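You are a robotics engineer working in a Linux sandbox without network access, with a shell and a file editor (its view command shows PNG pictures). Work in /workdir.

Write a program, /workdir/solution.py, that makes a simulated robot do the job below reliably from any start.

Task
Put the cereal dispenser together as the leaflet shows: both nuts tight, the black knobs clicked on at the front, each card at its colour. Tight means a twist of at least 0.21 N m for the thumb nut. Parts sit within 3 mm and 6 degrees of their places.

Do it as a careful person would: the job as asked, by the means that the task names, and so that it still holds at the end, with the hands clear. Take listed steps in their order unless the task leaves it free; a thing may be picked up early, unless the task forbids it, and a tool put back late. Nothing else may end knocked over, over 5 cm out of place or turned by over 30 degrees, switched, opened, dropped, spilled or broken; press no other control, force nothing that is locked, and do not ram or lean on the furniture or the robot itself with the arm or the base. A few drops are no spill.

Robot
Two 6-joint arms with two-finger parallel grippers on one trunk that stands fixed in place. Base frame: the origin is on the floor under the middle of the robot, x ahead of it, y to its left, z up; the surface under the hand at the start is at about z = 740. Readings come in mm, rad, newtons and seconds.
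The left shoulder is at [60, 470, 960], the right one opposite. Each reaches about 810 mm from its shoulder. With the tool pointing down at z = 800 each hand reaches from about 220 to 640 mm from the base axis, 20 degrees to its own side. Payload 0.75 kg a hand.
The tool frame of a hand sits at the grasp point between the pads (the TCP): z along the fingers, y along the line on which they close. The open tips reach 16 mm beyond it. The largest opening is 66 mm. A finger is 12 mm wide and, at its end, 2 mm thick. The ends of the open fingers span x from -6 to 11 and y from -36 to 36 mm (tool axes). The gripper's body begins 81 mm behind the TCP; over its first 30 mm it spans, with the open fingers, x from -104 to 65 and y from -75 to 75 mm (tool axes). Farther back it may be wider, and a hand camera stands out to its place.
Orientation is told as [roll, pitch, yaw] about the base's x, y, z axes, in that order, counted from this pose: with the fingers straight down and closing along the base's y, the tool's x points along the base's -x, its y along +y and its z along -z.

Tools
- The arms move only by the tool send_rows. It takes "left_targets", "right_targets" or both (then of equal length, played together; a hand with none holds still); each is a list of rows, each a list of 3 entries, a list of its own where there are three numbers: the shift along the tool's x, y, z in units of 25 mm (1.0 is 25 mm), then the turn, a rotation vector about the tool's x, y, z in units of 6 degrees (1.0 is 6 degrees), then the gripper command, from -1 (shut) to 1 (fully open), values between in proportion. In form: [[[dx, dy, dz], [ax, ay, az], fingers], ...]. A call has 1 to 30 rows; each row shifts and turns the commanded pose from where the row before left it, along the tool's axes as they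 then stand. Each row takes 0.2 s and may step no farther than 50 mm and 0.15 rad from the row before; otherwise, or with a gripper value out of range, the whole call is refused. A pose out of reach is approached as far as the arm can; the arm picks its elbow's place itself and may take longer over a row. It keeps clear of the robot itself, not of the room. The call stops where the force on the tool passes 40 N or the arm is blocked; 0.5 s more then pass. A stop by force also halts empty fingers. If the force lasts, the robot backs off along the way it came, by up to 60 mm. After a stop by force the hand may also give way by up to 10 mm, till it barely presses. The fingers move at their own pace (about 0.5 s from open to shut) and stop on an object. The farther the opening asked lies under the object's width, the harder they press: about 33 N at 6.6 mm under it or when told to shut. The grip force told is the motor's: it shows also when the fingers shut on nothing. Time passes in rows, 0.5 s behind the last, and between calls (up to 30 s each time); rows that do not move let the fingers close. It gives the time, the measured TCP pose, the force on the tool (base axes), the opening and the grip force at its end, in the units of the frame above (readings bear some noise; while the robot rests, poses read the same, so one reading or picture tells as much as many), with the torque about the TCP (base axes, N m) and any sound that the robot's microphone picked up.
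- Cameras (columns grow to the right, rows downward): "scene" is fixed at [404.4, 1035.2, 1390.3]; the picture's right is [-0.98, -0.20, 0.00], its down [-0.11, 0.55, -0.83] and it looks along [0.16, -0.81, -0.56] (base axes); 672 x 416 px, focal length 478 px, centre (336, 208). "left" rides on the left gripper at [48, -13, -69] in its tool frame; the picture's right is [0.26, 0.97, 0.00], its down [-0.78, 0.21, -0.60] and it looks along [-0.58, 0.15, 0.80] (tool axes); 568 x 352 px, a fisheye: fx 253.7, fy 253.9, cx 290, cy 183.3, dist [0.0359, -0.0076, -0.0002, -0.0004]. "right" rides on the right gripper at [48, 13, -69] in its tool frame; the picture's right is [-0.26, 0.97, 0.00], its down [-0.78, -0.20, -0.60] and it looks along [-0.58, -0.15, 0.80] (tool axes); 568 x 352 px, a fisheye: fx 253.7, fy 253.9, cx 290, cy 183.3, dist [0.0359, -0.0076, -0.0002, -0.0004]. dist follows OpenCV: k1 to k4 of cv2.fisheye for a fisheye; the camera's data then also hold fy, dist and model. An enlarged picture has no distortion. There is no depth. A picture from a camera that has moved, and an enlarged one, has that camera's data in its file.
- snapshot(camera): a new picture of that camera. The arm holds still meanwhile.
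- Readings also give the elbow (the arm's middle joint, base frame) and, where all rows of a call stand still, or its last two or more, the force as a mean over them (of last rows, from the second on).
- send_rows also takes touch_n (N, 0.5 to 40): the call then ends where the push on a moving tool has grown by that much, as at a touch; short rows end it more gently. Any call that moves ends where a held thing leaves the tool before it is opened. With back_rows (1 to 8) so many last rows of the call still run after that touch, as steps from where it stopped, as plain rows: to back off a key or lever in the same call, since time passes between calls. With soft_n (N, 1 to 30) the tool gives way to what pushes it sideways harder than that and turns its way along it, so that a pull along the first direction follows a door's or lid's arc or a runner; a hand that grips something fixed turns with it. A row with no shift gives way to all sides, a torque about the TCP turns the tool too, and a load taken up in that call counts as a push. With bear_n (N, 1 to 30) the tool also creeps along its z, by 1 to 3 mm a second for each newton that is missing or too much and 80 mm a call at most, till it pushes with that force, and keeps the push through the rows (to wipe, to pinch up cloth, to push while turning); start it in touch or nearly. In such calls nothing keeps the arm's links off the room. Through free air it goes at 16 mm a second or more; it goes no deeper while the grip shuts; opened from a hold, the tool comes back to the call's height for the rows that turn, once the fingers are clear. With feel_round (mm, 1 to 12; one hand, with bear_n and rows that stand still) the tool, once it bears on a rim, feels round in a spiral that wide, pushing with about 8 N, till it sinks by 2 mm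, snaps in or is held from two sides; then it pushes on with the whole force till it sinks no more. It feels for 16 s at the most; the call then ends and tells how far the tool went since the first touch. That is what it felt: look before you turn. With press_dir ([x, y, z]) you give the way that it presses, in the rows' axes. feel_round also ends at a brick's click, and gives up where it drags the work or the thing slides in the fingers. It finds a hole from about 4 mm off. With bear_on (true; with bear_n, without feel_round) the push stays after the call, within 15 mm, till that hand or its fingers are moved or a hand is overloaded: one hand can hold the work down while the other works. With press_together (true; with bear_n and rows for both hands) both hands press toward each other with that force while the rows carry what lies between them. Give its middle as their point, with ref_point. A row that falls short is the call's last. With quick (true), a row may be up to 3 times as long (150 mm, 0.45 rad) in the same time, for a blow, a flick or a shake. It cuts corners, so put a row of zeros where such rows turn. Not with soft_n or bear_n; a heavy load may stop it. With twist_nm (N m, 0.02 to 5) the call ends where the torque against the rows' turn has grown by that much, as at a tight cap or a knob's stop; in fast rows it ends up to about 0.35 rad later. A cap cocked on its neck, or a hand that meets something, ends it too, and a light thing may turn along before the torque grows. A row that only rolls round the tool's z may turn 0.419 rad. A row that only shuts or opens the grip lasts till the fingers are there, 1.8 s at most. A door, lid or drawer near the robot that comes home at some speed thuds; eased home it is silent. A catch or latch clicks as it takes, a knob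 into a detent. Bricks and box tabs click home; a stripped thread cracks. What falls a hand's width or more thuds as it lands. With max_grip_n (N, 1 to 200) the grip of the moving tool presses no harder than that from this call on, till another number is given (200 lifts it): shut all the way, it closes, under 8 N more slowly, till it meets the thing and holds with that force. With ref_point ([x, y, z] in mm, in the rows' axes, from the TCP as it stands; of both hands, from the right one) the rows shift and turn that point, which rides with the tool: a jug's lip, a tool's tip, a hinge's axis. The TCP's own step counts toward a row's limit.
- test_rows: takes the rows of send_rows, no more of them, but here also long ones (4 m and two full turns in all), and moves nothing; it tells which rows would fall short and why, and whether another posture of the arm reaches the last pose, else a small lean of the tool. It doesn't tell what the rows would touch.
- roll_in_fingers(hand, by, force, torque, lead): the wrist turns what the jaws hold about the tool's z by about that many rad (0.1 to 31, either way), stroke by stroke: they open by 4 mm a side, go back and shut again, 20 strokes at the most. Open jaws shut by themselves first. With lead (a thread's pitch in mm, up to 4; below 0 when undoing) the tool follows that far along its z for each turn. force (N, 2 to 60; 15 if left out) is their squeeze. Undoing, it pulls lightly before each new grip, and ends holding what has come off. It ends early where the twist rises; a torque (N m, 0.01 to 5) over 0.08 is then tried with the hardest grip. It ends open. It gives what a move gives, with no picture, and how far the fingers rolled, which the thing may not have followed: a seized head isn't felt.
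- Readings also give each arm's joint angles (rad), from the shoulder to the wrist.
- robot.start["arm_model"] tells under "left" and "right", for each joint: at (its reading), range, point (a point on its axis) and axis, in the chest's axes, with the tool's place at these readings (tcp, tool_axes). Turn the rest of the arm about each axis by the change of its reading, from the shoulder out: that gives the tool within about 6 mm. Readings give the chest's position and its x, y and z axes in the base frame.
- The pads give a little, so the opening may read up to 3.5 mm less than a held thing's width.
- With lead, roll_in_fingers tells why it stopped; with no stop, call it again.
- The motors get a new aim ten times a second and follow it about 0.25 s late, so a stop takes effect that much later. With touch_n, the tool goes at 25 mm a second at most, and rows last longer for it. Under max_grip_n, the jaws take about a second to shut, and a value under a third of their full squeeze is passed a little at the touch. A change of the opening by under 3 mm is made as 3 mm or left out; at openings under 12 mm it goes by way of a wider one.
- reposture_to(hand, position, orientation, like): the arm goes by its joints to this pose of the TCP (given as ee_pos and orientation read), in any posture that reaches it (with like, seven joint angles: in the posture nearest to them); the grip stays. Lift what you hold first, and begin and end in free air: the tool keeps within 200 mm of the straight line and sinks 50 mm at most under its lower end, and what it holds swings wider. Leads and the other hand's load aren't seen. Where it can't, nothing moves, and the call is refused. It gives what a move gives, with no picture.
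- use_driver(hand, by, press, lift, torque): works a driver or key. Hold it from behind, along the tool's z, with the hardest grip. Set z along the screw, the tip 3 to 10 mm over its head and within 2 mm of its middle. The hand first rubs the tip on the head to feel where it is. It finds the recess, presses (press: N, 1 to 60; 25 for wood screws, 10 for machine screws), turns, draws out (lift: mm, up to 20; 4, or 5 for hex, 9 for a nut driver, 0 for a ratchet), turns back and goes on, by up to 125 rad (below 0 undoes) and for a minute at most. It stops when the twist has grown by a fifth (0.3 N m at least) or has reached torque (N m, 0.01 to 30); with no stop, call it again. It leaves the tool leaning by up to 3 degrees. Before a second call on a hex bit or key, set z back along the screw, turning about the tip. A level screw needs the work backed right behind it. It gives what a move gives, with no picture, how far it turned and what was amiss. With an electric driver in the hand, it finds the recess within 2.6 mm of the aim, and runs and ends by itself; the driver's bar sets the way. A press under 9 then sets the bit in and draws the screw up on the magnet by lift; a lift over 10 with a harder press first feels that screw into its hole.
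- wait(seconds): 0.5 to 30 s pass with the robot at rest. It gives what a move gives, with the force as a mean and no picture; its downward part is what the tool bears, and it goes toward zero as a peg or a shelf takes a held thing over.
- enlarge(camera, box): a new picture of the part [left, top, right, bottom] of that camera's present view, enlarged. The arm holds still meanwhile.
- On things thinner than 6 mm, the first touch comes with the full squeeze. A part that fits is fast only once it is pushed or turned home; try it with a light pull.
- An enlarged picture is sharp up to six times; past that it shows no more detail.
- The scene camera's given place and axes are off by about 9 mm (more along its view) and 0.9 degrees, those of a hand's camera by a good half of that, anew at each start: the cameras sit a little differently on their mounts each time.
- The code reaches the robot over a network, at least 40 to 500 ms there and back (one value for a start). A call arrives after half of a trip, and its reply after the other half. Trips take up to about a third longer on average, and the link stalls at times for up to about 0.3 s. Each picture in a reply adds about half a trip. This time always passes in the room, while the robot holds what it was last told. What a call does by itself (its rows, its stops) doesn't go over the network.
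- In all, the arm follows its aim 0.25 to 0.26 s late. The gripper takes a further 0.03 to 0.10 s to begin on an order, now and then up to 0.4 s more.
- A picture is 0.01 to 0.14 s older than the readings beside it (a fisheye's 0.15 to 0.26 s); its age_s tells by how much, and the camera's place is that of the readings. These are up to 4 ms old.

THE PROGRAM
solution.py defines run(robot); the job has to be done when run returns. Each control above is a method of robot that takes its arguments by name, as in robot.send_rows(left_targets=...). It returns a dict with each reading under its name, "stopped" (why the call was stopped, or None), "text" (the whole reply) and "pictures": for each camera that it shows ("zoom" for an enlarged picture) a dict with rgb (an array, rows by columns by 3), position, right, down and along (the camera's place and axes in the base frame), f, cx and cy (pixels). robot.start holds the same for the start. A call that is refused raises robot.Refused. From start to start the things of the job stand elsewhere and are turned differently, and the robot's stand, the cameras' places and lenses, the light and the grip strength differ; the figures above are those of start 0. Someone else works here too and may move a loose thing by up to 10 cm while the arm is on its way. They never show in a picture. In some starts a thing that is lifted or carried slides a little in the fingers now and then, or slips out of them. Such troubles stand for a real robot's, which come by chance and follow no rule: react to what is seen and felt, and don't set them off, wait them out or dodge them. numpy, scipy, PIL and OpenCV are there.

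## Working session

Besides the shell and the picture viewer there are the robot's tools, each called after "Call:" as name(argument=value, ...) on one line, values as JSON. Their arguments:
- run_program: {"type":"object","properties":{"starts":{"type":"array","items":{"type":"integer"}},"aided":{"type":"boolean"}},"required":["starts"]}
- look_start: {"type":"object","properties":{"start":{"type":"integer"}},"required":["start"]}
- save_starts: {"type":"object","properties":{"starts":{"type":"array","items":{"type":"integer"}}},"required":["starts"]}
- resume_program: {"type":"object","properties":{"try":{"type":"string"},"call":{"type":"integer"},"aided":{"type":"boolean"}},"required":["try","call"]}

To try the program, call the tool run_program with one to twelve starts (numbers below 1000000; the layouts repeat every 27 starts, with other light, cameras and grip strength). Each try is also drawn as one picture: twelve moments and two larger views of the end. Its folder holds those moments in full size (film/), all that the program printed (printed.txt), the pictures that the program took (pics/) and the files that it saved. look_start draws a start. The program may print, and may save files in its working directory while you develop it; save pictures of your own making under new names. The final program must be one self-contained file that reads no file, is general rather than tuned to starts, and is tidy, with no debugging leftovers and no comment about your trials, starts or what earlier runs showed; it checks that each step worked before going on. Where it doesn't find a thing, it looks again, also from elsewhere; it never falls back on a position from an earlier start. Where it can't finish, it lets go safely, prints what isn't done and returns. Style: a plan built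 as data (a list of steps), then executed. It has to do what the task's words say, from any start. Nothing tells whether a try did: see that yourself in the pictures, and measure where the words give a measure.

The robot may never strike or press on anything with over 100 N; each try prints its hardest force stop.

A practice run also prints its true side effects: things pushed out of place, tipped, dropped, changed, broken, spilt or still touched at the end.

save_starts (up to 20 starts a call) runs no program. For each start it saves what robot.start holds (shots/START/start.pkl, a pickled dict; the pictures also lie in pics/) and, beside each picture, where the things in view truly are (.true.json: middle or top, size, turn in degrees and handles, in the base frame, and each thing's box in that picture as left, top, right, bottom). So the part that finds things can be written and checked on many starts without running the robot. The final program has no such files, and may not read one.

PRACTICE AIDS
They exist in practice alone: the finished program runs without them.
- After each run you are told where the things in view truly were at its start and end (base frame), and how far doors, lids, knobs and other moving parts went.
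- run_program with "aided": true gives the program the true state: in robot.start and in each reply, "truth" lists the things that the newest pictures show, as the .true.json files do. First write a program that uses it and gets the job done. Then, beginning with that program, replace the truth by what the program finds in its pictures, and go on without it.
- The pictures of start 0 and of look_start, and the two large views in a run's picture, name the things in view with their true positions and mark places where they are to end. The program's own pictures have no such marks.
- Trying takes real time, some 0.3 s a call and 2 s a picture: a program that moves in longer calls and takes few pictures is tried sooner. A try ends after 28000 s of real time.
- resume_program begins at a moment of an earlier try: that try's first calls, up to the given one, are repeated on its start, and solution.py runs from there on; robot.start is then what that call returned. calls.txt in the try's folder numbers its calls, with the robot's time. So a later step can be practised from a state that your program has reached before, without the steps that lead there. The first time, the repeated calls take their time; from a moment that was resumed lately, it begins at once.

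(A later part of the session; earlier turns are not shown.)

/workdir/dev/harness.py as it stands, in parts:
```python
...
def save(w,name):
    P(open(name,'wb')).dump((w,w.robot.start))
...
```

Call:
run_program(starts=[96,97,98,99,100,101,102,103,104,105,106,107])

```text
start 96: the program ran to its end; ended at 1773 s after 1173 calls; force stops 0; side effects: none; picture: runs/051_start96/film.png
truly, at the start (base frame, mm): cereal stand middle [632.0, -151.0, 806.0], turned 11.0 degrees; crumb pan middle [318.0, -188.0, 749.0], turned -97.0 degrees; bridge board middle [411.0, -185.0, 746.0], turned -93.0 degrees; cereal chute middle [548.0, 48.0, 782.0], turned -100.0 degrees; paddle wheel middle [453.0, 13.0, 760.0], turned -79.0 degrees; cereal hopper middle [353.0, 199.0, 789.0], turned -125.0 degrees; hopper lid middle [572.0, 287.0, 756.0], turned -141.0 degrees; cereal chute middle [324.0, -488.0, 782.0], turned -177.0 degrees; paddle wheel middle [379.0, -419.0, 760.0], turned -90.0 degrees; cereal hopper middle [655.0, -412.0, 789.0], turned 172.0 degrees; hopper lid middle [714.0, -592.0, 756.0], turned -13.0 degrees; name card middle [451.0, -584.0, 766.0], turned -56.0 degrees; name card middle [491.0, -558.0, 766.0], turned -56.0 degrees; thumb nut middle [334.0, -28.0, 747.0], turned -41.0 degrees; wheel knob middle [464.0, 101.0, 751.0], turned -65.0 degrees; thumb nut middle [298.0, -366.0, 747.0], turned -2.0 degrees
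truly, at the end (base frame, mm): cereal stand middle [427.0, 1.0, 806.0], turned -93.0 degrees; crumb pan middle [448.0, 1.0, 756.0], turned -92.0 degrees; bridge board middle [448.0, 0.0, 851.0], turned -92.0 degrees; cereal chute middle [450.0, 58.0, 875.0], turned -92.0 degrees; paddle wheel middle [442.0, 58.0, 888.0], turned -92.0 degrees; cereal hopper middle [450.0, 58.0, 958.0], turned 178.0 degrees; hopper lid middle [451.0, 58.0, 1016.0], turned 178.0 degrees; cereal chute middle [446.0, -58.0, 875.0], turned -92.0 degrees; paddle wheel middle [437.0, -58.0, 888.0], turned -92.0 degrees; cereal hopper middle [445.0, -58.0, 958.0], turned 178.0 degrees; hopper lid middle [445.0, -59.0, 1016.0], turned -2.0 degrees; name card middle [376.0, 62.0, 769.0], turned -93.0 degrees; name card middle [371.0, -55.0, 769.0], turned -93.0 degrees; thumb nut middle [453.0, 125.0, 864.0], turned -53.0 degrees; wheel knob middle [400.0, -56.0, 888.0], turned -92.0 degrees; thumb nut middle [442.0, -125.0, 864.0], turned 21.0 degrees
A thumb nut is tight with 0.34 N m.
A thumb nut is tight with 0.37 N m.
first wheel in its chute: the wheel stands the other way round
first wheel in its chute: the wheel stands the other way round
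The cereal dispenser is put together.

start 97: the program ran to its end; ended at 1544 s after 1053 calls; force stops 0; side effects: none; picture: runs/051_start97/film.png
truly, at the start (base frame, mm): cereal stand middle [485.0, 80.0, 806.0], turned -90.0 degrees; crumb pan middle [261.0, 73.0, 749.0], turned -91.0 degrees; bridge board middle [352.0, 75.0, 746.0], turned -94.0 degrees; cereal chute middle [640.0, 101.0, 782.0], turned -136.0 degrees; paddle wheel middle [371.0, 263.0, 760.0], turned -90.0 degrees; cereal hopper middle [540.0, 312.0, 789.0], turned -97.0 degrees; hopper lid middle [487.0, 446.0, 756.0], turned -67.0 degrees; cereal chute middle [640.0, -13.0, 782.0], turned -125.0 degrees; paddle wheel middle [343.0, -134.0, 760.0], turned -92.0 degrees; cereal hopper middle [615.0, -169.0, 789.0], turned 125.0 degrees; hopper lid middle [569.0, -355.0, 756.0], turned -114.0 degrees; name card middle [320.0, -331.0, 766.0], turned -91.0 degrees; name card middle [368.0, -332.0, 766.0], turned -91.0 degrees; thumb nut middle [256.0, 260.0, 747.0], turned -112.0 degrees; wheel knob middle [360.0, 346.0, 751.0], turned 160.0 degrees; thumb nut middle [250.0, -124.0, 747.0], turned -97.0 degrees
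truly, at the end (base frame, mm): cereal stand middle [413.0, 17.0, 806.0], turned -92.0 degrees; crumb pan middle [433.0, 14.0, 756.0], turned -92.0 degrees; bridge board middle [433.0, 15.0, 851.0], turned 88.0 degrees; cereal chute middle [436.0, 73.0, 875.0], turned -92.0 degrees; paddle wheel middle [427.0, 74.0, 888.0], turned -92.0 degrees; cereal hopper middle [435.0, 73.0, 958.0], turned -92.0 degrees; hopper lid middle [436.0, 73.0, 1016.0], turned 178.0 degrees; cereal chute middle [432.0, -43.0, 875.0], turned -92.0 degrees; paddle wheel middle [423.0, -43.0, 888.0], turned -92.0 degrees; cereal hopper middle [432.0, -42.0, 958.0], turned 178.0 degrees; hopper lid middle [432.0, -41.0, 1016.0], turned -92.0 degrees; name card middle [362.0, 77.0, 769.0], turned -92.0 degrees; name card middle [358.0, -39.0, 769.0], turned -92.0 degrees; thumb nut middle [438.0, 141.0, 864.0], turned -97.0 degrees; wheel knob middle [386.0, -41.0, 888.0], turned 88.0 degrees; thumb nut middle [429.0, -109.0, 864.0], turned -114.0 degrees
A thumb nut is tight with 0.28 N m.
A thumb nut is tight with 0.35 N m.
first lid on its hopper: the left arm stopped: stopped in row 6 (left hand): the held thing left the tool; the commanded pose is now the measured one
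The cereal dispenser is put together.

start 98: the program ran to its end; ended at 1585 s after 1095 calls; force stops 0; side effects: none; picture: runs/051_start98/film.png
truly, at the start (base frame, mm): cereal stand middle [485.0, 80.0, 806.0], turned -90.0 degrees; crumb pan middle [273.0, 80.0, 749.0], turned -90.0 degrees; bridge board middle [366.0, 61.0, 746.0], turned -93.0 degrees; cereal chute middle [423.0, 342.0, 782.0], turned 174.0 degrees; paddle wheel middle [297.0, 314.0, 760.0], turned -104.0 degrees; cereal hopper middle [579.0, 314.0, 789.0], turned 177.0 degrees; hopper lid middle [483.0, 517.0, 756.0], turned 31.0 degrees; cereal chute middle [569.0, -122.0, 782.0], turned -139.0 degrees; paddle wheel middle [374.0, -139.0, 760.0], turned -89.0 degrees; cereal hopper middle [645.0, 84.0, 789.0], turned 140.0 degrees; hopper lid middle [648.0, -342.0, 756.0], turned 89.0 degrees; name card middle [323.0, -327.0, 766.0], turned -58.0 degrees; name card middle [363.0, -302.0, 766.0], turned -58.0 degrees; thumb nut middle [266.0, 231.0, 747.0], turned -107.0 degrees; wheel knob middle [425.0, 265.0, 751.0], turned 143.0 degrees; thumb nut middle [259.0, -93.0, 747.0], turned 98.0 degrees
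truly, at the end (base frame, mm): cereal stand middle [427.0, 11.0, 806.0], turned -92.0 degrees; crumb pan middle [447.0, 12.0, 756.0], turned -92.0 degrees; bridge board middle [446.0, 11.0, 851.0], turned -92.0 degrees; cereal chute middle [449.0, 69.0, 875.0], turned -92.0 degrees; paddle wheel middle [440.0, 70.0, 888.0], turned -92.0 degrees; cereal hopper middle [449.0, 69.0, 958.0], turned 178.0 degrees; hopper lid middle [449.0, 68.0, 1016.0], turned -91.0 degrees; cereal chute middle [445.0, -48.0, 875.0], turned -92.0 degrees; paddle wheel middle [436.0, -48.0, 888.0], turned -92.0 degrees; cereal hopper middle [444.0, -47.0, 958.0], turned 87.0 degrees; hopper lid middle [444.0, -47.0, 1016.0], turned 87.0 degrees; name card middle [375.0, 71.0, 769.0], turned -92.0 degrees; name card middle [371.0, -45.0, 769.0], turned -92.0 degrees; thumb nut middle [451.0, 136.0, 864.0], turned -113.0 degrees; wheel knob middle [398.0, -46.0, 888.0], turned 88.0 degrees; thumb nut middle [442.0, -114.0, 864.0], turned 66.0 degrees
A thumb nut is tight with 0.32 N m.
A thumb nut is tight with 0.30 N m.
The cereal dispenser is put together.

start 99: the program ran to its end; ended at 2124 s after 1158 calls; force stops 0; side effects: none; picture: runs/051_start99/film.png
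truly, at the start (base frame, mm): cereal stand middle [589.0, -166.0, 806.0], turned 155.0 degrees; crumb pan middle [275.0, -112.0, 749.0], turned -85.0 degrees; bridge board middle [365.0, -111.0, 746.0], turned -92.0 degrees; cereal chute middle [435.0, 88.0, 782.0], turned -116.0 degrees; paddle wheel middle [332.0, 88.0, 760.0], turned -108.0 degrees; cereal hopper middle [561.0, 34.0, 789.0], turned 173.0 degrees; hopper lid middle [522.0, 291.0, 756.0], turned 63.0 degrees; cereal chute middle [353.0, -588.0, 782.0], turned 24.0 degrees; paddle wheel middle [363.0, -299.0, 760.0], turned -87.0 degrees; cereal hopper middle [559.0, -377.0, 789.0], turned 79.0 degrees; hopper lid middle [614.0, -552.0, 756.0], turned 105.0 degrees; name card middle [267.0, -431.0, 766.0], turned -74.0 degrees; name card middle [313.0, -418.0, 766.0], turned -74.0 degrees; thumb nut middle [250.0, 32.0, 747.0], turned -87.0 degrees; wheel knob middle [362.0, 201.0, 751.0], turned -116.0 degrees; thumb nut middle [274.0, -278.0, 747.0], turned -122.0 degrees
truly, at the end (base frame, mm): cereal stand middle [419.0, 6.0, 806.0], turned -88.0 degrees; crumb pan middle [439.0, 5.0, 756.0], turned -88.0 degrees; bridge board middle [438.0, 6.0, 851.0], turned -88.0 degrees; cereal chute middle [437.0, 63.0, 875.0], turned -89.0 degrees; paddle wheel middle [428.0, 64.0, 888.0], turned -89.0 degrees; cereal hopper middle [436.0, 63.0, 958.0], turned 91.0 degrees; hopper lid middle [437.0, 63.0, 1016.0], turned 1.0 degrees; cereal chute middle [441.0, -52.0, 875.0], turned 92.0 degrees; paddle wheel middle [432.0, -53.0, 888.0], turned -88.0 degrees; cereal hopper middle [441.0, -52.0, 958.0], turned 92.0 degrees; hopper lid middle [441.0, -52.0, 1016.0], turned -178.0 degrees; name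 card middle [364.0, 62.0, 769.0], turned -89.0 degrees; name card middle [367.0, -54.0, 769.0], turned -88.0 degrees; thumb nut middle [436.0, 131.0, 864.0], turned -75.0 degrees; wheel knob middle [394.0, -54.0, 888.0], turned 92.0 degrees; thumb nut middle [442.0, -118.0, 864.0], turned -126.0 degrees
A thumb nut is tight with 0.28 N m.
A thumb nut is tight with 0.35 N m.
first chute in the bridge: the chute has been moved
The cereal dispenser is put together.

start 100: the program ran to its end; ended at 1985 s after 1152 calls; force stops 0; side effects: none; picture: runs/051_start100/film.png
truly, at the start (base frame, mm): cereal stand middle [580.0, 40.0, 806.0], turned 176.0 degrees; crumb pan middle [282.0, 31.0, 749.0], turned -90.0 degrees; bridge board middle [376.0, 58.0, 746.0], turned -88.0 degrees; cereal chute middle [310.0, 420.0, 782.0], turned 23.0 degrees; paddle wheel middle [318.0, 320.0, 760.0], turned -68.0 degrees; cereal hopper middle [548.0, 245.0, 789.0], turned -172.0 degrees; hopper lid middle [444.0, 425.0, 756.0], turned -69.0 degrees; cereal chute middle [313.0, -253.0, 782.0], turned 24.0 degrees; paddle wheel middle [401.0, -145.0, 760.0], turned -97.0 degrees; cereal hopper middle [615.0, -129.0, 789.0], turned 56.0 degrees; hopper lid middle [638.0, -296.0, 756.0], turned -129.0 degrees; name card middle [397.0, -349.0, 766.0], turned -74.0 degrees; name card middle [443.0, -335.0, 766.0], turned -74.0 degrees; thumb nut middle [316.0, 236.0, 747.0], turned 163.0 degrees; wheel knob middle [386.0, 248.0, 751.0], turned -175.0 degrees; thumb nut middle [252.0, -183.0, 747.0], turned 4.0 degrees
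truly, at the end (base frame, mm): cereal stand middle [423.0, 3.0, 806.0], turned -91.0 degrees; crumb pan middle [443.0, 3.0, 756.0], turned -91.0 degrees; bridge board middle [444.0, 2.0, 851.0], turned -91.0 degrees; cereal chute middle [445.0, 60.0, 875.0], turned 89.0 degrees; paddle wheel middle [437.0, 60.0, 888.0], turned -91.0 degrees; cereal hopper middle [445.0, 60.0, 958.0], turned 179.0 degrees; hopper lid middle [444.0, 60.0, 1016.0], turned 179.0 degrees; cereal chute middle [443.0, -55.0, 875.0], turned -90.0 degrees; paddle wheel middle [435.0, -55.0, 888.0], turned -90.0 degrees; cereal hopper middle [443.0, -55.0, 958.0], turned 90.0 degrees; hopper lid middle [444.0, -56.0, 1016.0], turned -90.0 degrees; name card middle [370.0, 62.0, 769.0], turned -91.0 degrees; name card middle [369.0, -54.0, 769.0], turned -91.0 degrees; thumb nut middle [445.0, 128.0, 864.0], turned 160.0 degrees; wheel knob middle [398.0, -54.0, 888.0], turned 90.0 degrees; thumb nut middle [442.0, -122.0, 864.0], turned -35.0 degrees
A thumb nut is tight with 0.32 N m.
A thumb nut is tight with 0.31 N m.
first hopper on its chute: the fingers missed the hopper
first hopper on its chute: the hopper has been moved
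The cereal dispenser is put together.

start 101: the program ran to its end; ended at 1881 s after 1133 calls; force stops 1, the hardest at 40 N; side effects: none; picture: runs/051_start101/film.png
truly, at the start (base frame, mm): cereal stand middle [648.0, -175.0, 806.0], turned -37.0 degrees; crumb pan middle [321.0, -195.0, 749.0], turned -86.0 degrees; bridge board middle [426.0, -196.0, 746.0], turned -92.0 degrees; cereal chute middle [515.0, 294.0, 782.0], turned -172.0 degrees; paddle wheel middle [395.0, 28.0, 760.0], turned -62.0 degrees; cereal hopper middle [616.0, 65.0, 789.0], turned -95.0 degrees; hopper lid middle [388.0, 218.0, 756.0], turned 12.0 degrees; cereal chute middle [575.0, -407.0, 782.0], turned 79.0 degrees; paddle wheel middle [340.0, -411.0, 760.0], turned -97.0 degrees; cereal hopper middle [724.0, -434.0, 789.0], turned -106.0 degrees; hopper lid middle [649.0, -599.0, 756.0], turned 93.0 degrees; name card middle [453.0, -545.0, 766.0], turned -77.0 degrees; name card middle [500.0, -534.0, 766.0], turned -77.0 degrees; thumb nut middle [298.0, 42.0, 747.0], turned -175.0 degrees; wheel knob middle [400.0, 107.0, 751.0], turned -104.0 degrees; thumb nut middle [292.0, -346.0, 747.0], turned -162.0 degrees
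truly, at the end (base frame, mm): cereal stand middle [428.0, -4.0, 806.0], turned -90.0 degrees; crumb pan middle [448.0, -4.0, 756.0], turned -90.0 degrees; bridge board middle [449.0, -4.0, 851.0], turned -90.0 degrees; cereal chute middle [450.0, 53.0, 875.0], turned -90.0 degrees; paddle wheel middle [441.0, 53.0, 888.0], turned -90.0 degrees; cereal hopper middle [450.0, 54.0, 958.0], turned -90.0 degrees; hopper lid middle [451.0, 53.0, 1016.0], turned 90.0 degrees; cereal chute middle [449.0, -62.0, 875.0], turned 91.0 degrees; paddle wheel middle [441.0, -62.0, 888.0], turned -89.0 degrees; cereal hopper middle [449.0, -62.0, 958.0], turned -89.0 degrees; hopper lid middle [450.0, -62.0, 1016.0], turned -179.0 degrees; name card middle [374.0, 54.0, 769.0], turned -90.0 degrees; name card middle [375.0, -63.0, 769.0], turned -90.0 degrees; thumb nut middle [449.0, 121.0, 864.0], turned -156.0 degrees; wheel knob middle [403.0, -62.0, 888.0], turned -89.0 degrees; thumb nut middle [448.0, -129.0, 864.0], turned -171.0 degrees
A thumb nut is tight with 0.32 N m.
A thumb nut is tight with 0.31 N m.
The cereal dispenser is put together.

start 102: the program ran to its end; ended at 1916 s after 1152 calls; force stops 0; side effects: none; picture: runs/051_start102/film.png
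truly, at the start (base frame, mm): cereal stand middle [613.0, -130.0, 806.0], turned 9.0 degrees; crumb pan middle [269.0, -135.0, 749.0], turned -81.0 degrees; bridge board middle [379.0, -114.0, 746.0], turned -97.0 degrees; cereal chute middle [432.0, 96.0, 782.0], turned -86.0 degrees; paddle wheel middle [322.0, 148.0, 760.0], turned -85.0 degrees; cereal hopper middle [539.0, 108.0, 789.0], turned 4.0 degrees; hopper lid middle [402.0, 301.0, 756.0], turned 41.0 degrees; cereal chute middle [584.0, -274.0, 782.0], turned -117.0 degrees; paddle wheel middle [402.0, -338.0, 760.0], turned -71.0 degrees; cereal hopper middle [572.0, -412.0, 789.0], turned 88.0 degrees; hopper lid middle [467.0, -547.0, 756.0], turned 71.0 degrees; name card middle [264.0, -458.0, 766.0], turned -72.0 degrees; name card middle [310.0, -443.0, 766.0], turned -72.0 degrees; thumb nut middle [287.0, 9.0, 747.0], turned -122.0 degrees; wheel knob middle [451.0, 169.0, 751.0], turned -91.0 degrees; thumb nut middle [254.0, -332.0, 747.0], turned -66.0 degrees
truly, at the end (base frame, mm): cereal stand middle [422.0, 13.0, 806.0], turned -87.0 degrees; crumb pan middle [442.0, 14.0, 756.0], turned -87.0 degrees; bridge board middle [443.0, 14.0, 851.0], turned -87.0 degrees; cereal chute middle [441.0, 71.0, 875.0], turned -87.0 degrees; paddle wheel middle [432.0, 71.0, 888.0], turned -87.0 degrees; cereal hopper middle [441.0, 72.0, 958.0], turned 3.0 degrees; hopper lid middle [442.0, 72.0, 1016.0], turned 93.0 degrees; cereal chute middle [446.0, -44.0, 875.0], turned -86.0 degrees; paddle wheel middle [438.0, -44.0, 888.0], turned -87.0 degrees; cereal hopper middle [446.0, -44.0, 958.0], turned 94.0 degrees; hopper lid middle [446.0, -43.0, 1016.0], turned -176.0 degrees; name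 card middle [365.0, 68.0, 769.0], turned -87.0 degrees; name card middle [372.0, -48.0, 769.0], turned -87.0 degrees; thumb nut middle [435.0, 139.0, 864.0], turned -106.0 degrees; wheel knob middle [400.0, -47.0, 888.0], turned 93.0 degrees; thumb nut middle [449.0, -111.0, 864.0], turned -109.0 degrees
A thumb nut is tight with 0.31 N m.
A thumb nut is tight with 0.36 N m.
The cereal dispenser is put together.

start 103: the program ran to its end; ended at 2030 s after 1178 calls; force stops 0; side effects: none; picture: runs/051_start103/film.png
truly, at the start (base frame, mm): cereal stand middle [629.0, -75.0, 806.0], turned -34.0 degrees; crumb pan middle [323.0, -70.0, 749.0], turned -90.0 degrees; bridge board middle [401.0, -62.0, 746.0], turned -88.0 degrees; cereal chute middle [609.0, 350.0, 782.0], turned -48.0 degrees; paddle wheel middle [337.0, 147.0, 760.0], turned -81.0 degrees; cereal hopper middle [565.0, 169.0, 789.0], turned 164.0 degrees; hopper lid middle [472.0, 332.0, 756.0], turned -30.0 degrees; cereal chute middle [355.0, -401.0, 782.0], turned -19.0 degrees; paddle wheel middle [403.0, -284.0, 760.0], turned -75.0 degrees; cereal hopper middle [621.0, -324.0, 789.0], turned 11.0 degrees; hopper lid middle [630.0, -483.0, 756.0], turned 162.0 degrees; name card middle [449.0, -425.0, 766.0], turned -99.0 degrees; name card middle [496.0, -433.0, 766.0], turned -99.0 degrees; thumb nut middle [312.0, 70.0, 747.0], turned -46.0 degrees; wheel knob middle [420.0, 229.0, 751.0], turned -86.0 degrees; thumb nut middle [298.0, -222.0, 747.0], turned 157.0 degrees
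truly, at the end (base frame, mm): cereal stand middle [430.0, 1.0, 806.0], turned -92.0 degrees; crumb pan middle [450.0, 0.0, 756.0], turned -92.0 degrees; bridge board middle [450.0, 1.0, 851.0], turned -92.0 degrees; cereal chute middle [452.0, 58.0, 875.0], turned -92.0 degrees; paddle wheel middle [444.0, 59.0, 888.0], turned -92.0 degrees; cereal hopper middle [452.0, 58.0, 958.0], turned 178.0 degrees; hopper lid middle [452.0, 58.0, 1016.0], turned -2.0 degrees; cereal chute middle [448.0, -58.0, 875.0], turned -92.0 degrees; paddle wheel middle [440.0, -57.0, 888.0], turned -92.0 degrees; cereal hopper middle [449.0, -57.0, 958.0], turned 88.0 degrees; hopper lid middle [448.0, -57.0, 1016.0], turned 178.0 degrees; name card middle [378.0, 62.0, 769.0], turned -92.0 degrees; name card middle [373.0, -55.0, 769.0], turned -93.0 degrees; thumb nut middle [455.0, 125.0, 864.0], turned -22.0 degrees; wheel knob middle [402.0, -55.0, 888.0], turned -92.0 degrees; thumb nut middle [444.0, -124.0, 864.0], turned 154.0 degrees
A thumb nut is tight with 0.30 N m.
A thumb nut is tight with 0.35 N m.
The cereal dispenser is put together.

start 104: the program ran to its end; ended at 1757 s after 1141 calls; force stops 0; side effects: none; picture: runs/051_start104/film.png
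truly, at the start (base frame, mm): cereal stand middle [579.0, -24.0, 806.0], turned 26.0 degrees; crumb pan middle [288.0, -17.0, 749.0], turned 90.0 degrees; bridge board middle [361.0, -20.0, 746.0], turned -90.0 degrees; cereal chute middle [510.0, 144.0, 782.0], turned 178.0 degrees; paddle wheel middle [404.0, 180.0, 760.0], turned -116.0 degrees; cereal hopper middle [327.0, 319.0, 789.0], turned -71.0 degrees; hopper lid middle [577.0, 353.0, 756.0], turned -16.0 degrees; cereal chute middle [347.0, -313.0, 782.0], turned 73.0 degrees; paddle wheel middle [311.0, -225.0, 760.0], turned -84.0 degrees; cereal hopper middle [602.0, -250.0, 789.0], turned -98.0 degrees; hopper lid middle [684.0, -396.0, 756.0], turned 52.0 degrees; name card middle [401.0, -405.0, 766.0], turned -92.0 degrees; name card middle [449.0, -407.0, 766.0], turned -92.0 degrees; thumb nut middle [247.0, 133.0, 747.0], turned -111.0 degrees; wheel knob middle [457.0, 327.0, 751.0], turned -102.0 degrees; thumb nut middle [276.0, -155.0, 747.0], turned -98.0 degrees
truly, at the end (base frame, mm): cereal stand middle [421.0, 4.0, 806.0], turned -88.0 degrees; crumb pan middle [441.0, 5.0, 756.0], turned -88.0 degrees; bridge board middle [441.0, 4.0, 851.0], turned 92.0 degrees; cereal chute middle [440.0, 62.0, 875.0], turned -88.0 degrees; paddle wheel middle [431.0, 62.0, 888.0], turned -88.0 degrees; cereal hopper middle [440.0, 61.0, 958.0], turned -88.0 degrees; hopper lid middle [441.0, 62.0, 1016.0], turned -88.0 degrees; cereal chute middle [444.0, -54.0, 875.0], turned 92.0 degrees; paddle wheel middle [436.0, -54.0, 888.0], turned -87.0 degrees; cereal hopper middle [444.0, -53.0, 958.0], turned -88.0 degrees; hopper lid middle [444.0, -52.0, 1016.0], turned 92.0 degrees; name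 card middle [365.0, 60.0, 769.0], turned -88.0 degrees; name card middle [369.0, -57.0, 769.0], turned -88.0 degrees; thumb nut middle [436.0, 130.0, 864.0], turned -78.0 degrees; wheel knob middle [399.0, -56.0, 888.0], turned 93.0 degrees; thumb nut middle [446.0, -120.0, 864.0], turned -137.0 degrees
A thumb nut is tight with 0.30 N m.
A thumb nut is tight with 0.38 N m.
The cereal dispenser is put together.

start 105: the program ran to its end; ended at 1730 s after 1243 calls; force stops 0; side effects: none; picture: runs/051_start105/film.png
truly, at the start (base frame, mm): cereal stand middle [524.0, -79.0, 806.0], turned -89.0 degrees; crumb pan middle [318.0, -70.0, 749.0], turned 89.0 degrees; bridge board middle [405.0, -90.0, 746.0], turned -91.0 degrees; cereal chute middle [648.0, 294.0, 782.0], turned -178.0 degrees; paddle wheel middle [363.0, 159.0, 760.0], turned -110.0 degrees; cereal hopper middle [501.0, 231.0, 789.0], turned 28.0 degrees; hopper lid middle [541.0, 416.0, 756.0], turned -66.0 degrees; cereal chute middle [547.0, -304.0, 782.0], turned 97.0 degrees; paddle wheel middle [423.0, -297.0, 760.0], turned -99.0 degrees; cereal hopper middle [688.0, -233.0, 789.0], turned 163.0 degrees; hopper lid middle [601.0, -478.0, 756.0], turned 73.0 degrees; name card middle [368.0, -494.0, 766.0], turned -89.0 degrees; name card middle [416.0, -494.0, 766.0], turned -89.0 degrees; thumb nut middle [307.0, 91.0, 747.0], turned -78.0 degrees; wheel knob middle [533.0, 109.0, 751.0], turned 4.0 degrees; thumb nut middle [334.0, -213.0, 747.0], turned -115.0 degrees
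truly, at the end (base frame, mm): cereal stand middle [424.0, -7.0, 806.0], turned -89.0 degrees; crumb pan middle [444.0, -7.0, 756.0], turned 91.0 degrees; bridge board middle [444.0, -7.0, 851.0], turned -89.0 degrees; cereal chute middle [444.0, 51.0, 875.0], turned 91.0 degrees; paddle wheel middle [434.0, 51.0, 888.0], turned -89.0 degrees; cereal hopper middle [444.0, 51.0, 958.0], turned 91.0 degrees; hopper lid middle [444.0, 52.0, 1016.0], turned -89.0 degrees; cereal chute middle [446.0, -65.0, 875.0], turned 91.0 degrees; paddle wheel middle [437.0, -65.0, 888.0], turned -89.0 degrees; cereal hopper middle [446.0, -64.0, 958.0], turned -179.0 degrees; hopper lid middle [446.0, -64.0, 1016.0], turned 91.0 degrees; name card middle [368.0, 50.0, 769.0], turned -89.0 degrees; name card middle [371.0, -66.0, 769.0], turned -89.0 degrees; thumb nut middle [441.0, 118.0, 864.0], turned -77.0 degrees; wheel knob middle [399.0, -66.0, 888.0], turned -89.0 degrees; thumb nut middle [446.0, -132.0, 864.0], turned -95.0 degrees
crumb pan in its recess: the right arm stopped: stopped in row 7 (right hand): the held thing left the tool; the commanded pose is now the measured one
crumb pan in its recess: the pan sits badly in the fingers
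crumb pan in its recess: the pan sits badly in the fingers
A thumb nut is tight with 0.34 N m.
A thumb nut is tight with 0.32 N m.
The cereal dispenser is put together.

start 106: the program ran to its end; ended at 1715 s after 1050 calls; force stops 0; side effects: none; picture: runs/051_start106/film.png
truly, at the start (base frame, mm): cereal stand middle [476.0, -27.0, 806.0], turned -92.0 degrees; crumb pan middle [274.0, -30.0, 749.0], turned -92.0 degrees; bridge board middle [355.0, -7.0, 746.0], turned -89.0 degrees; cereal chute middle [285.0, 343.0, 782.0], turned -27.0 degrees; paddle wheel middle [343.0, 236.0, 760.0], turned -84.0 degrees; cereal hopper middle [545.0, 289.0, 789.0], turned -7.0 degrees; hopper lid middle [514.0, 459.0, 756.0], turned 169.0 degrees; cereal chute middle [356.0, -324.0, 782.0], turned -89.0 degrees; paddle wheel middle [420.0, -224.0, 760.0], turned -105.0 degrees; cereal hopper middle [651.0, -184.0, 789.0], turned 121.0 degrees; hopper lid middle [586.0, -399.0, 756.0], turned -137.0 degrees; name card middle [273.0, -410.0, 766.0], turned -93.0 degrees; name card middle [321.0, -413.0, 766.0], turned -93.0 degrees; thumb nut middle [283.0, 122.0, 747.0], turned -111.0 degrees; wheel knob middle [522.0, 180.0, 751.0], turned -54.0 degrees; thumb nut middle [255.0, -161.0, 747.0], turned -88.0 degrees
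truly, at the end (base frame, mm): cereal stand middle [435.0, -6.0, 806.0], turned -88.0 degrees; crumb pan middle [454.0, -6.0, 756.0], turned -88.0 degrees; bridge board middle [454.0, -5.0, 851.0], turned -88.0 degrees; cereal chute middle [453.0, 54.0, 875.0], turned -88.0 degrees; paddle wheel middle [444.0, 54.0, 888.0], turned -88.0 degrees; cereal hopper middle [453.0, 53.0, 958.0], turned 1.0 degrees; hopper lid middle [453.0, 54.0, 1016.0], turned -179.0 degrees; cereal chute middle [457.0, -63.0, 875.0], turned -88.0 degrees; paddle wheel middle [449.0, -62.0, 888.0], turned -88.0 degrees; cereal hopper middle [457.0, -63.0, 958.0], turned -178.0 degrees; hopper lid middle [458.0, -64.0, 1016.0], turned -88.0 degrees; name card middle [379.0, 50.0, 769.0], turned -88.0 degrees; name card middle [383.0, -66.0, 769.0], turned -88.0 degrees; thumb nut middle [451.0, 119.0, 864.0], turned -110.0 degrees; wheel knob middle [411.0, -63.0, 888.0], turned 92.0 degrees; thumb nut middle [459.0, -131.0, 864.0], turned -121.0 degrees
stand within reach: the bridge has been moved
A thumb nut is tight with 0.36 N m.
A thumb nut is tight with 0.35 N m.
The cereal dispenser is put together.

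start 107: the program ran to its end; ended at 1789 s after 1165 calls; force stops 0; side effects: none; picture: runs/051_start107/film.png
truly, at the start (base frame, mm): cereal stand middle [566.0, -74.0, 806.0], turned 89.0 degrees; crumb pan middle [316.0, -54.0, 749.0], turned -99.0 degrees; bridge board middle [441.0, -48.0, 746.0], turned -93.0 degrees; cereal chute middle [482.0, 151.0, 782.0], turned -87.0 degrees; paddle wheel middle [376.0, 166.0, 760.0], turned -108.0 degrees; cereal hopper middle [593.0, 175.0, 789.0], turned 169.0 degrees; hopper lid middle [504.0, 359.0, 756.0], turned -168.0 degrees; cereal chute middle [318.0, -414.0, 782.0], turned -73.0 degrees; paddle wheel middle [347.0, -277.0, 760.0], turned -88.0 degrees; cereal hopper middle [650.0, -340.0, 789.0], turned 132.0 degrees; hopper lid middle [662.0, -506.0, 756.0], turned -36.0 degrees; name card middle [411.0, -455.0, 766.0], turned -90.0 degrees; name card middle [459.0, -455.0, 766.0], turned -90.0 degrees; thumb nut middle [302.0, 94.0, 747.0], turned -81.0 degrees; wheel knob middle [498.0, 253.0, 751.0], turned -55.0 degrees; thumb nut middle [334.0, -212.0, 747.0], turned -112.0 degrees
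truly, at the end (base frame, mm): cereal stand middle [430.0, -2.0, 806.0], turned -90.0 degrees; crumb pan middle [449.0, -3.0, 756.0], turned -90.0 degrees; bridge board middle [449.0, -3.0, 851.0], turned -90.0 degrees; cereal chute middle [450.0, 55.0, 875.0], turned -90.0 degrees; cereal hopper middle [450.0, 54.0, 958.0], turned 180.0 degrees; hopper lid middle [451.0, 54.0, 1016.0], turned 90.0 degrees; cereal chute middle [449.0, -60.0, 875.0], turned -90.0 degrees; paddle wheel middle [441.0, -60.0, 888.0], turned -90.0 degrees; cereal hopper middle [449.0, -60.0, 958.0], turned 180.0 degrees; hopper lid middle [449.0, -60.0, 1016.0], turned 0.0 degrees; name card middle [376.0, 57.0, 769.0], turned -90.0 degrees; name card middle [376.0, -60.0, 769.0], turned -90.0 degrees; wheel knob middle [404.0, -60.0, 888.0], turned -90.0 degrees; thumb nut middle [450.0, -127.0, 864.0], turned -141.0 degrees; wheel knob middle [404.0, 55.0, 888.0], turned 90.0 degrees; card holder middle [430.0, -455.0, 748.0], turned -90.0 degrees
A thumb nut is tight with 0.30 N m.
A thumb nut is tight with 0.33 N m.
The cereal dispenser is put together.
```

```bash
cd /workdir && ls runs | tail -15 && ls runs/051_start96 && ls runs/051_start96/pics | tail -12 && ls runs/051_start96/film && md5sum solution.py && wc -l solution.py
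```

```text
049_start94
049_start95
050_start92
051_start100
051_start101
051_start102
051_start103
051_start104
051_start105
051_start106
051_start107
051_start96
051_start97
051_start98
051_start99
calls.txt
film
film.png
pics
printed.txt
solution.py
975_zoom.json
975_zoom.png
982_left.json
982_left.png
983_zoom.json
983_zoom.png
984_zoom.json
984_zoom.png
987_right.json
987_right.png
988_zoom.json
988_zoom.png
00_0s.png
01_52s.png
02_109s.png
03_180s.png
04_293s.png
05_450s.png
06_619s.png
07_854s.png
08_1053s.png
09_1296s.png
10_1514s.png
11_1773s.png
df352ad6214ca271bb41d309035861df  solution.py
3112 solution.py
```

```bash
cd /workdir && grep -n -i "force" runs/051_start101/calls.txt | head -20; echo ----; head -c 1500 runs/051_start101/calls.txt; echo; echo ----; cat runs/051_start101/printed.txt | head -50
```

```text
----
1 5.1 s send_rows
2 7.9 s send_rows
3 8.2 s snapshot
4 8.6 s enlarge
5 9.1 s enlarge
6 9.5 s enlarge
7 9.9 s enlarge
8 14.9 s send_rows
9 15.2 s snapshot
10 15.6 s enlarge
11 20.9 s send_rows
12 21.2 s snapshot
13 25.4 s send_rows
14 25.6 s snapshot
15 29.4 s send_rows
16 29.7 s snapshot
17 33.0 s send_rows
18 33.3 s snapshot
19 40.3 s send_rows
20 41.9 s send_rows
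21 42.1 s snapshot
22 49.1 s send_rows
23 50.7 s send_rows
24 51.0 s enlarge
25 56.1 s send_rows
26 56.4 s snapshot
27 56.8 s enlarge
28 62.5 s send_rows
29 62.8 s snapshot
30 66.9 s send_rows
31 67.2 s snapshot
32 70.9 s send_rows
33 71.2 s snapshot
34 74.6 s send_rows
35 74.9 s snapshot
36 82.0 s send_rows
37 83.6 s send_rows
38 83.9 s snapshot
39 90.9 s send_rows
40 92.6 s send_rows
41 92.9 s enlarge
42 110.5 s send_rows
43 110.8 s snapshot
44 111.3 s snapshot
45 111.8 s enlarge
46 113.8 s send_rows
47 115.2 s send_rows
48 117.0 s send_rows
49 118.4 s send_rows
50 119.8 s send_rows
51 121.5 s send_rows
52 123.4 s send_rows
53 123.7 s snapshot
54 124.3 s enlarge
55 130.8 s send_rows
56 131.1 s snapshot
57 133.1 s send_rows
58 134.7 s send_rows
59 135.9 s send_rows
60 138.1 s send_rows
61 138.4 s snapshot
62 138.8 s enlarge
63 142.1 s send_rows
64 145.9 s send_rows
65 146.2 s snapshot
66 146.7 s enlarge
67 147.1 s enlarge
68 149.2 s send_rows
69 150.6 s send_rows
70 152.4 s send_rows
71 153.6 s send_rows
72 155.6 s send_rows
73 155.9 s snapshot
74 156.3 s enlarge
75 160.6 s send_rows
76 160.9 s snapshot
77 162.9 s
----
A thumb nut is tight with 0.32 N m.
A thumb nut is tight with 0.31 N m.
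The cereal dispenser is put together.
```

```bash
cd /workdir && ls runs/051_start101/film && python3 - <<'E'
from PIL import Image, ImageDraw
import glob,re
tiles=[]
for s in range(96,108):
    f=sorted(glob.glob(f'runs/051_start{s}/film/*.png'))[-1]
    im=Image.open(f).convert('RGB'); print(s,f,im.size)
    ImageDraw.Draw(im).text((5,5),str(s),fill=(255,0,0))
    tiles.append(im)
w,h=tiles[0].size
W=Image.new('RGB',(w*3,h*4))
for i,t in enumerate(tiles): W.paste(t,((i%3)*w,(i//3)*h))
W.save('/tmp/ends.png'); print(W.size)
E
```

```text
00_0s.png
01_56s.png
02_117s.png
03_188s.png
04_296s.png
05_467s.png
06_649s.png
07_889s.png
08_1107s.png
09_1364s.png
10_1593s.png
11_1881s.png
96 runs/051_start96/film/11_1773s.png (640, 400)
97 runs/051_start97/film/11_1544s.png (640, 400)
98 runs/051_start98/film/11_1585s.png (640, 400)
99 runs/051_start99/film/11_2124s.png (640, 400)
100 runs/051_start100/film/11_1985s.png (640, 400)
101 runs/051_start101/film/11_1881s.png (640, 400)
102 runs/051_start102/film/11_1916s.png (640, 400)
103 runs/051_start103/film/11_2030s.png (640, 400)
104 runs/051_start104/film/11_1757s.png (640, 400)
105 runs/051_start105/film/11_1730s.png (640, 400)
106 runs/051_start106/film/11_1715s.png (640, 400)
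107 runs/051_start107/film/11_1789s.png (640, 400)
(1920, 1600)
```

View /workdir/runs/051_start101/film.png

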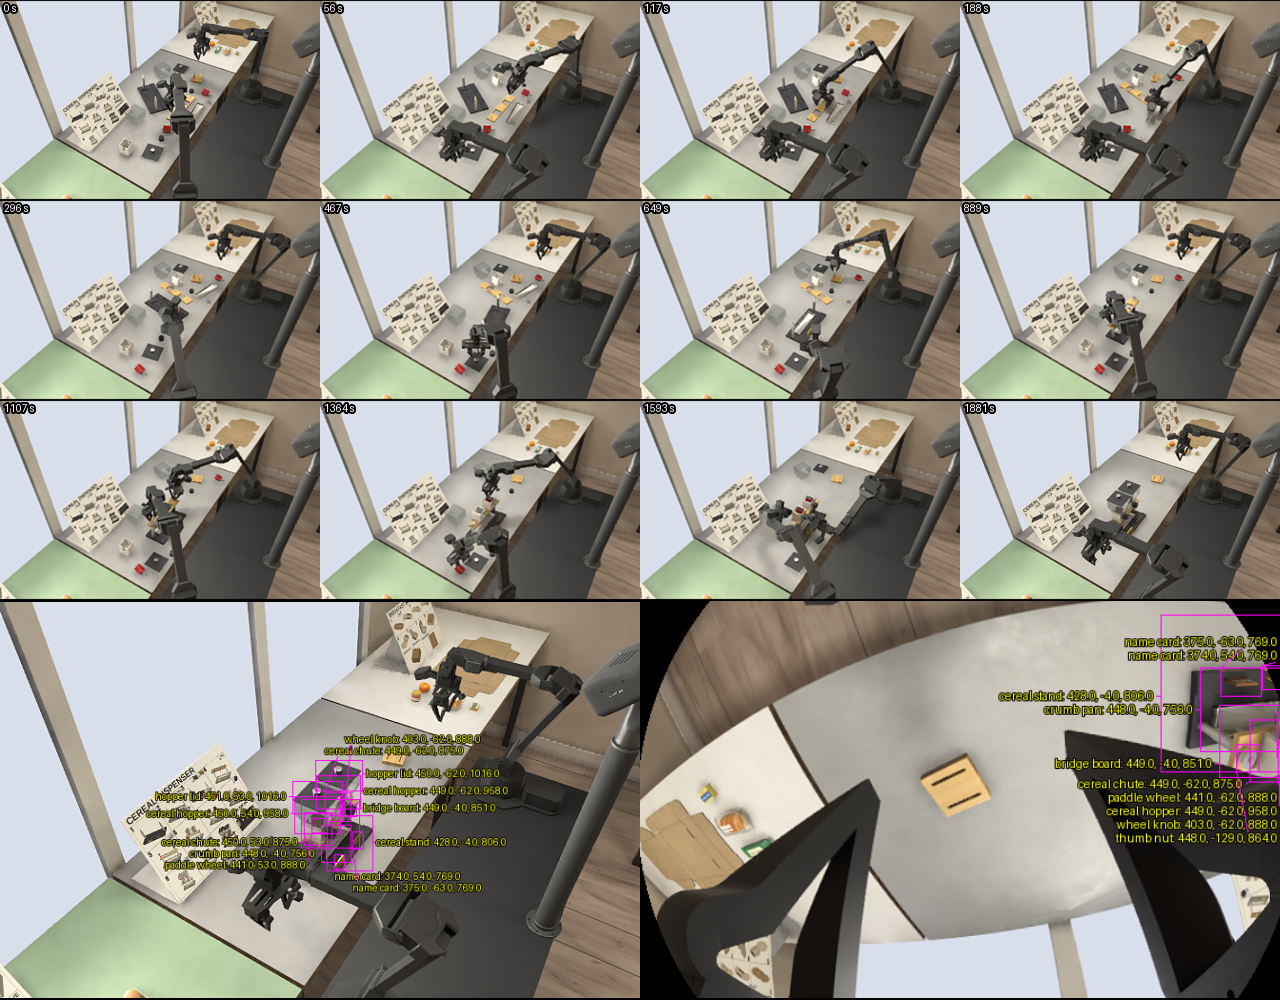

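```bash
cd /workdir && python3 - <<'E'
from PIL import Image, ImageDraw
import glob,re,os
def key(f): return int(os.path.basename(f).split('_')[0])
for grp,ss in enumerate([range(96,102),range(102,108)]):
    rows=[]
    for s in ss:
        fs=sorted(glob.glob(f'runs/051_start{s}/pics/*.png'),key=key)[-5:]
        print(s,[os.path.basename(f) for f in fs])
        row=[]
        for f in fs:
            im=Image.open(f).convert('RGB'); im.thumbnail((400,260))
            ImageDraw.Draw(im).text((5,5),f'{s} {os.path.basename(f)}',fill=(255,0,0))
            row.append(im)
        rows.append(row)
    W=Image.new('RGB',(400*5,260*6))
    for j,r in enumerate(rows):
        for i,t in enumerate(r): W.paste(t,(i*400,j*260))
    W.save(f'/tmp/z{grp}.png')
E
```

```text
96 ['1224_zoom.png', '1225_zoom.png', '1231_zoom.png', '1232_left.png', '1233_right.png']
97 ['1103_zoom.png', '1104_zoom.png', '1110_zoom.png', '1111_left.png', '1112_right.png']
98 ['1144_zoom.png', '1145_zoom.png', '1151_zoom.png', '1152_zoom.png', '1153_right.png']
99 ['1211_zoom.png', '1212_zoom.png', '1218_zoom.png', '1219_zoom.png', '1220_right.png']
100 ['1203_zoom.png', '1204_zoom.png', '1211_zoom.png', '1212_zoom.png', '1213_right.png']
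101 ['1185_right.png', '1186_zoom.png', '1193_zoom.png', '1194_zoom.png', '1195_right.png']
102 ['1204_zoom.png', '1205_zoom.png', '1212_zoom.png', '1213_zoom.png', '1214_right.png']
103 ['1230_right.png', '1231_zoom.png', '1237_zoom.png', '1238_zoom.png', '1239_right.png']
104 ['1192_zoom.png', '1193_zoom.png', '1199_zoom.png', '1200_zoom.png', '1201_right.png']
105 ['1295_zoom.png', '1296_zoom.png', '1303_zoom.png', '1304_left.png', '1305_right.png']
106 ['1100_zoom.png', '1101_zoom.png', '1107_zoom.png', '1108_zoom.png', '1109_right.png']
107 ['1217_right.png', '1218_zoom.png', '1224_zoom.png', '1225_left.png', '1226_right.png']
```

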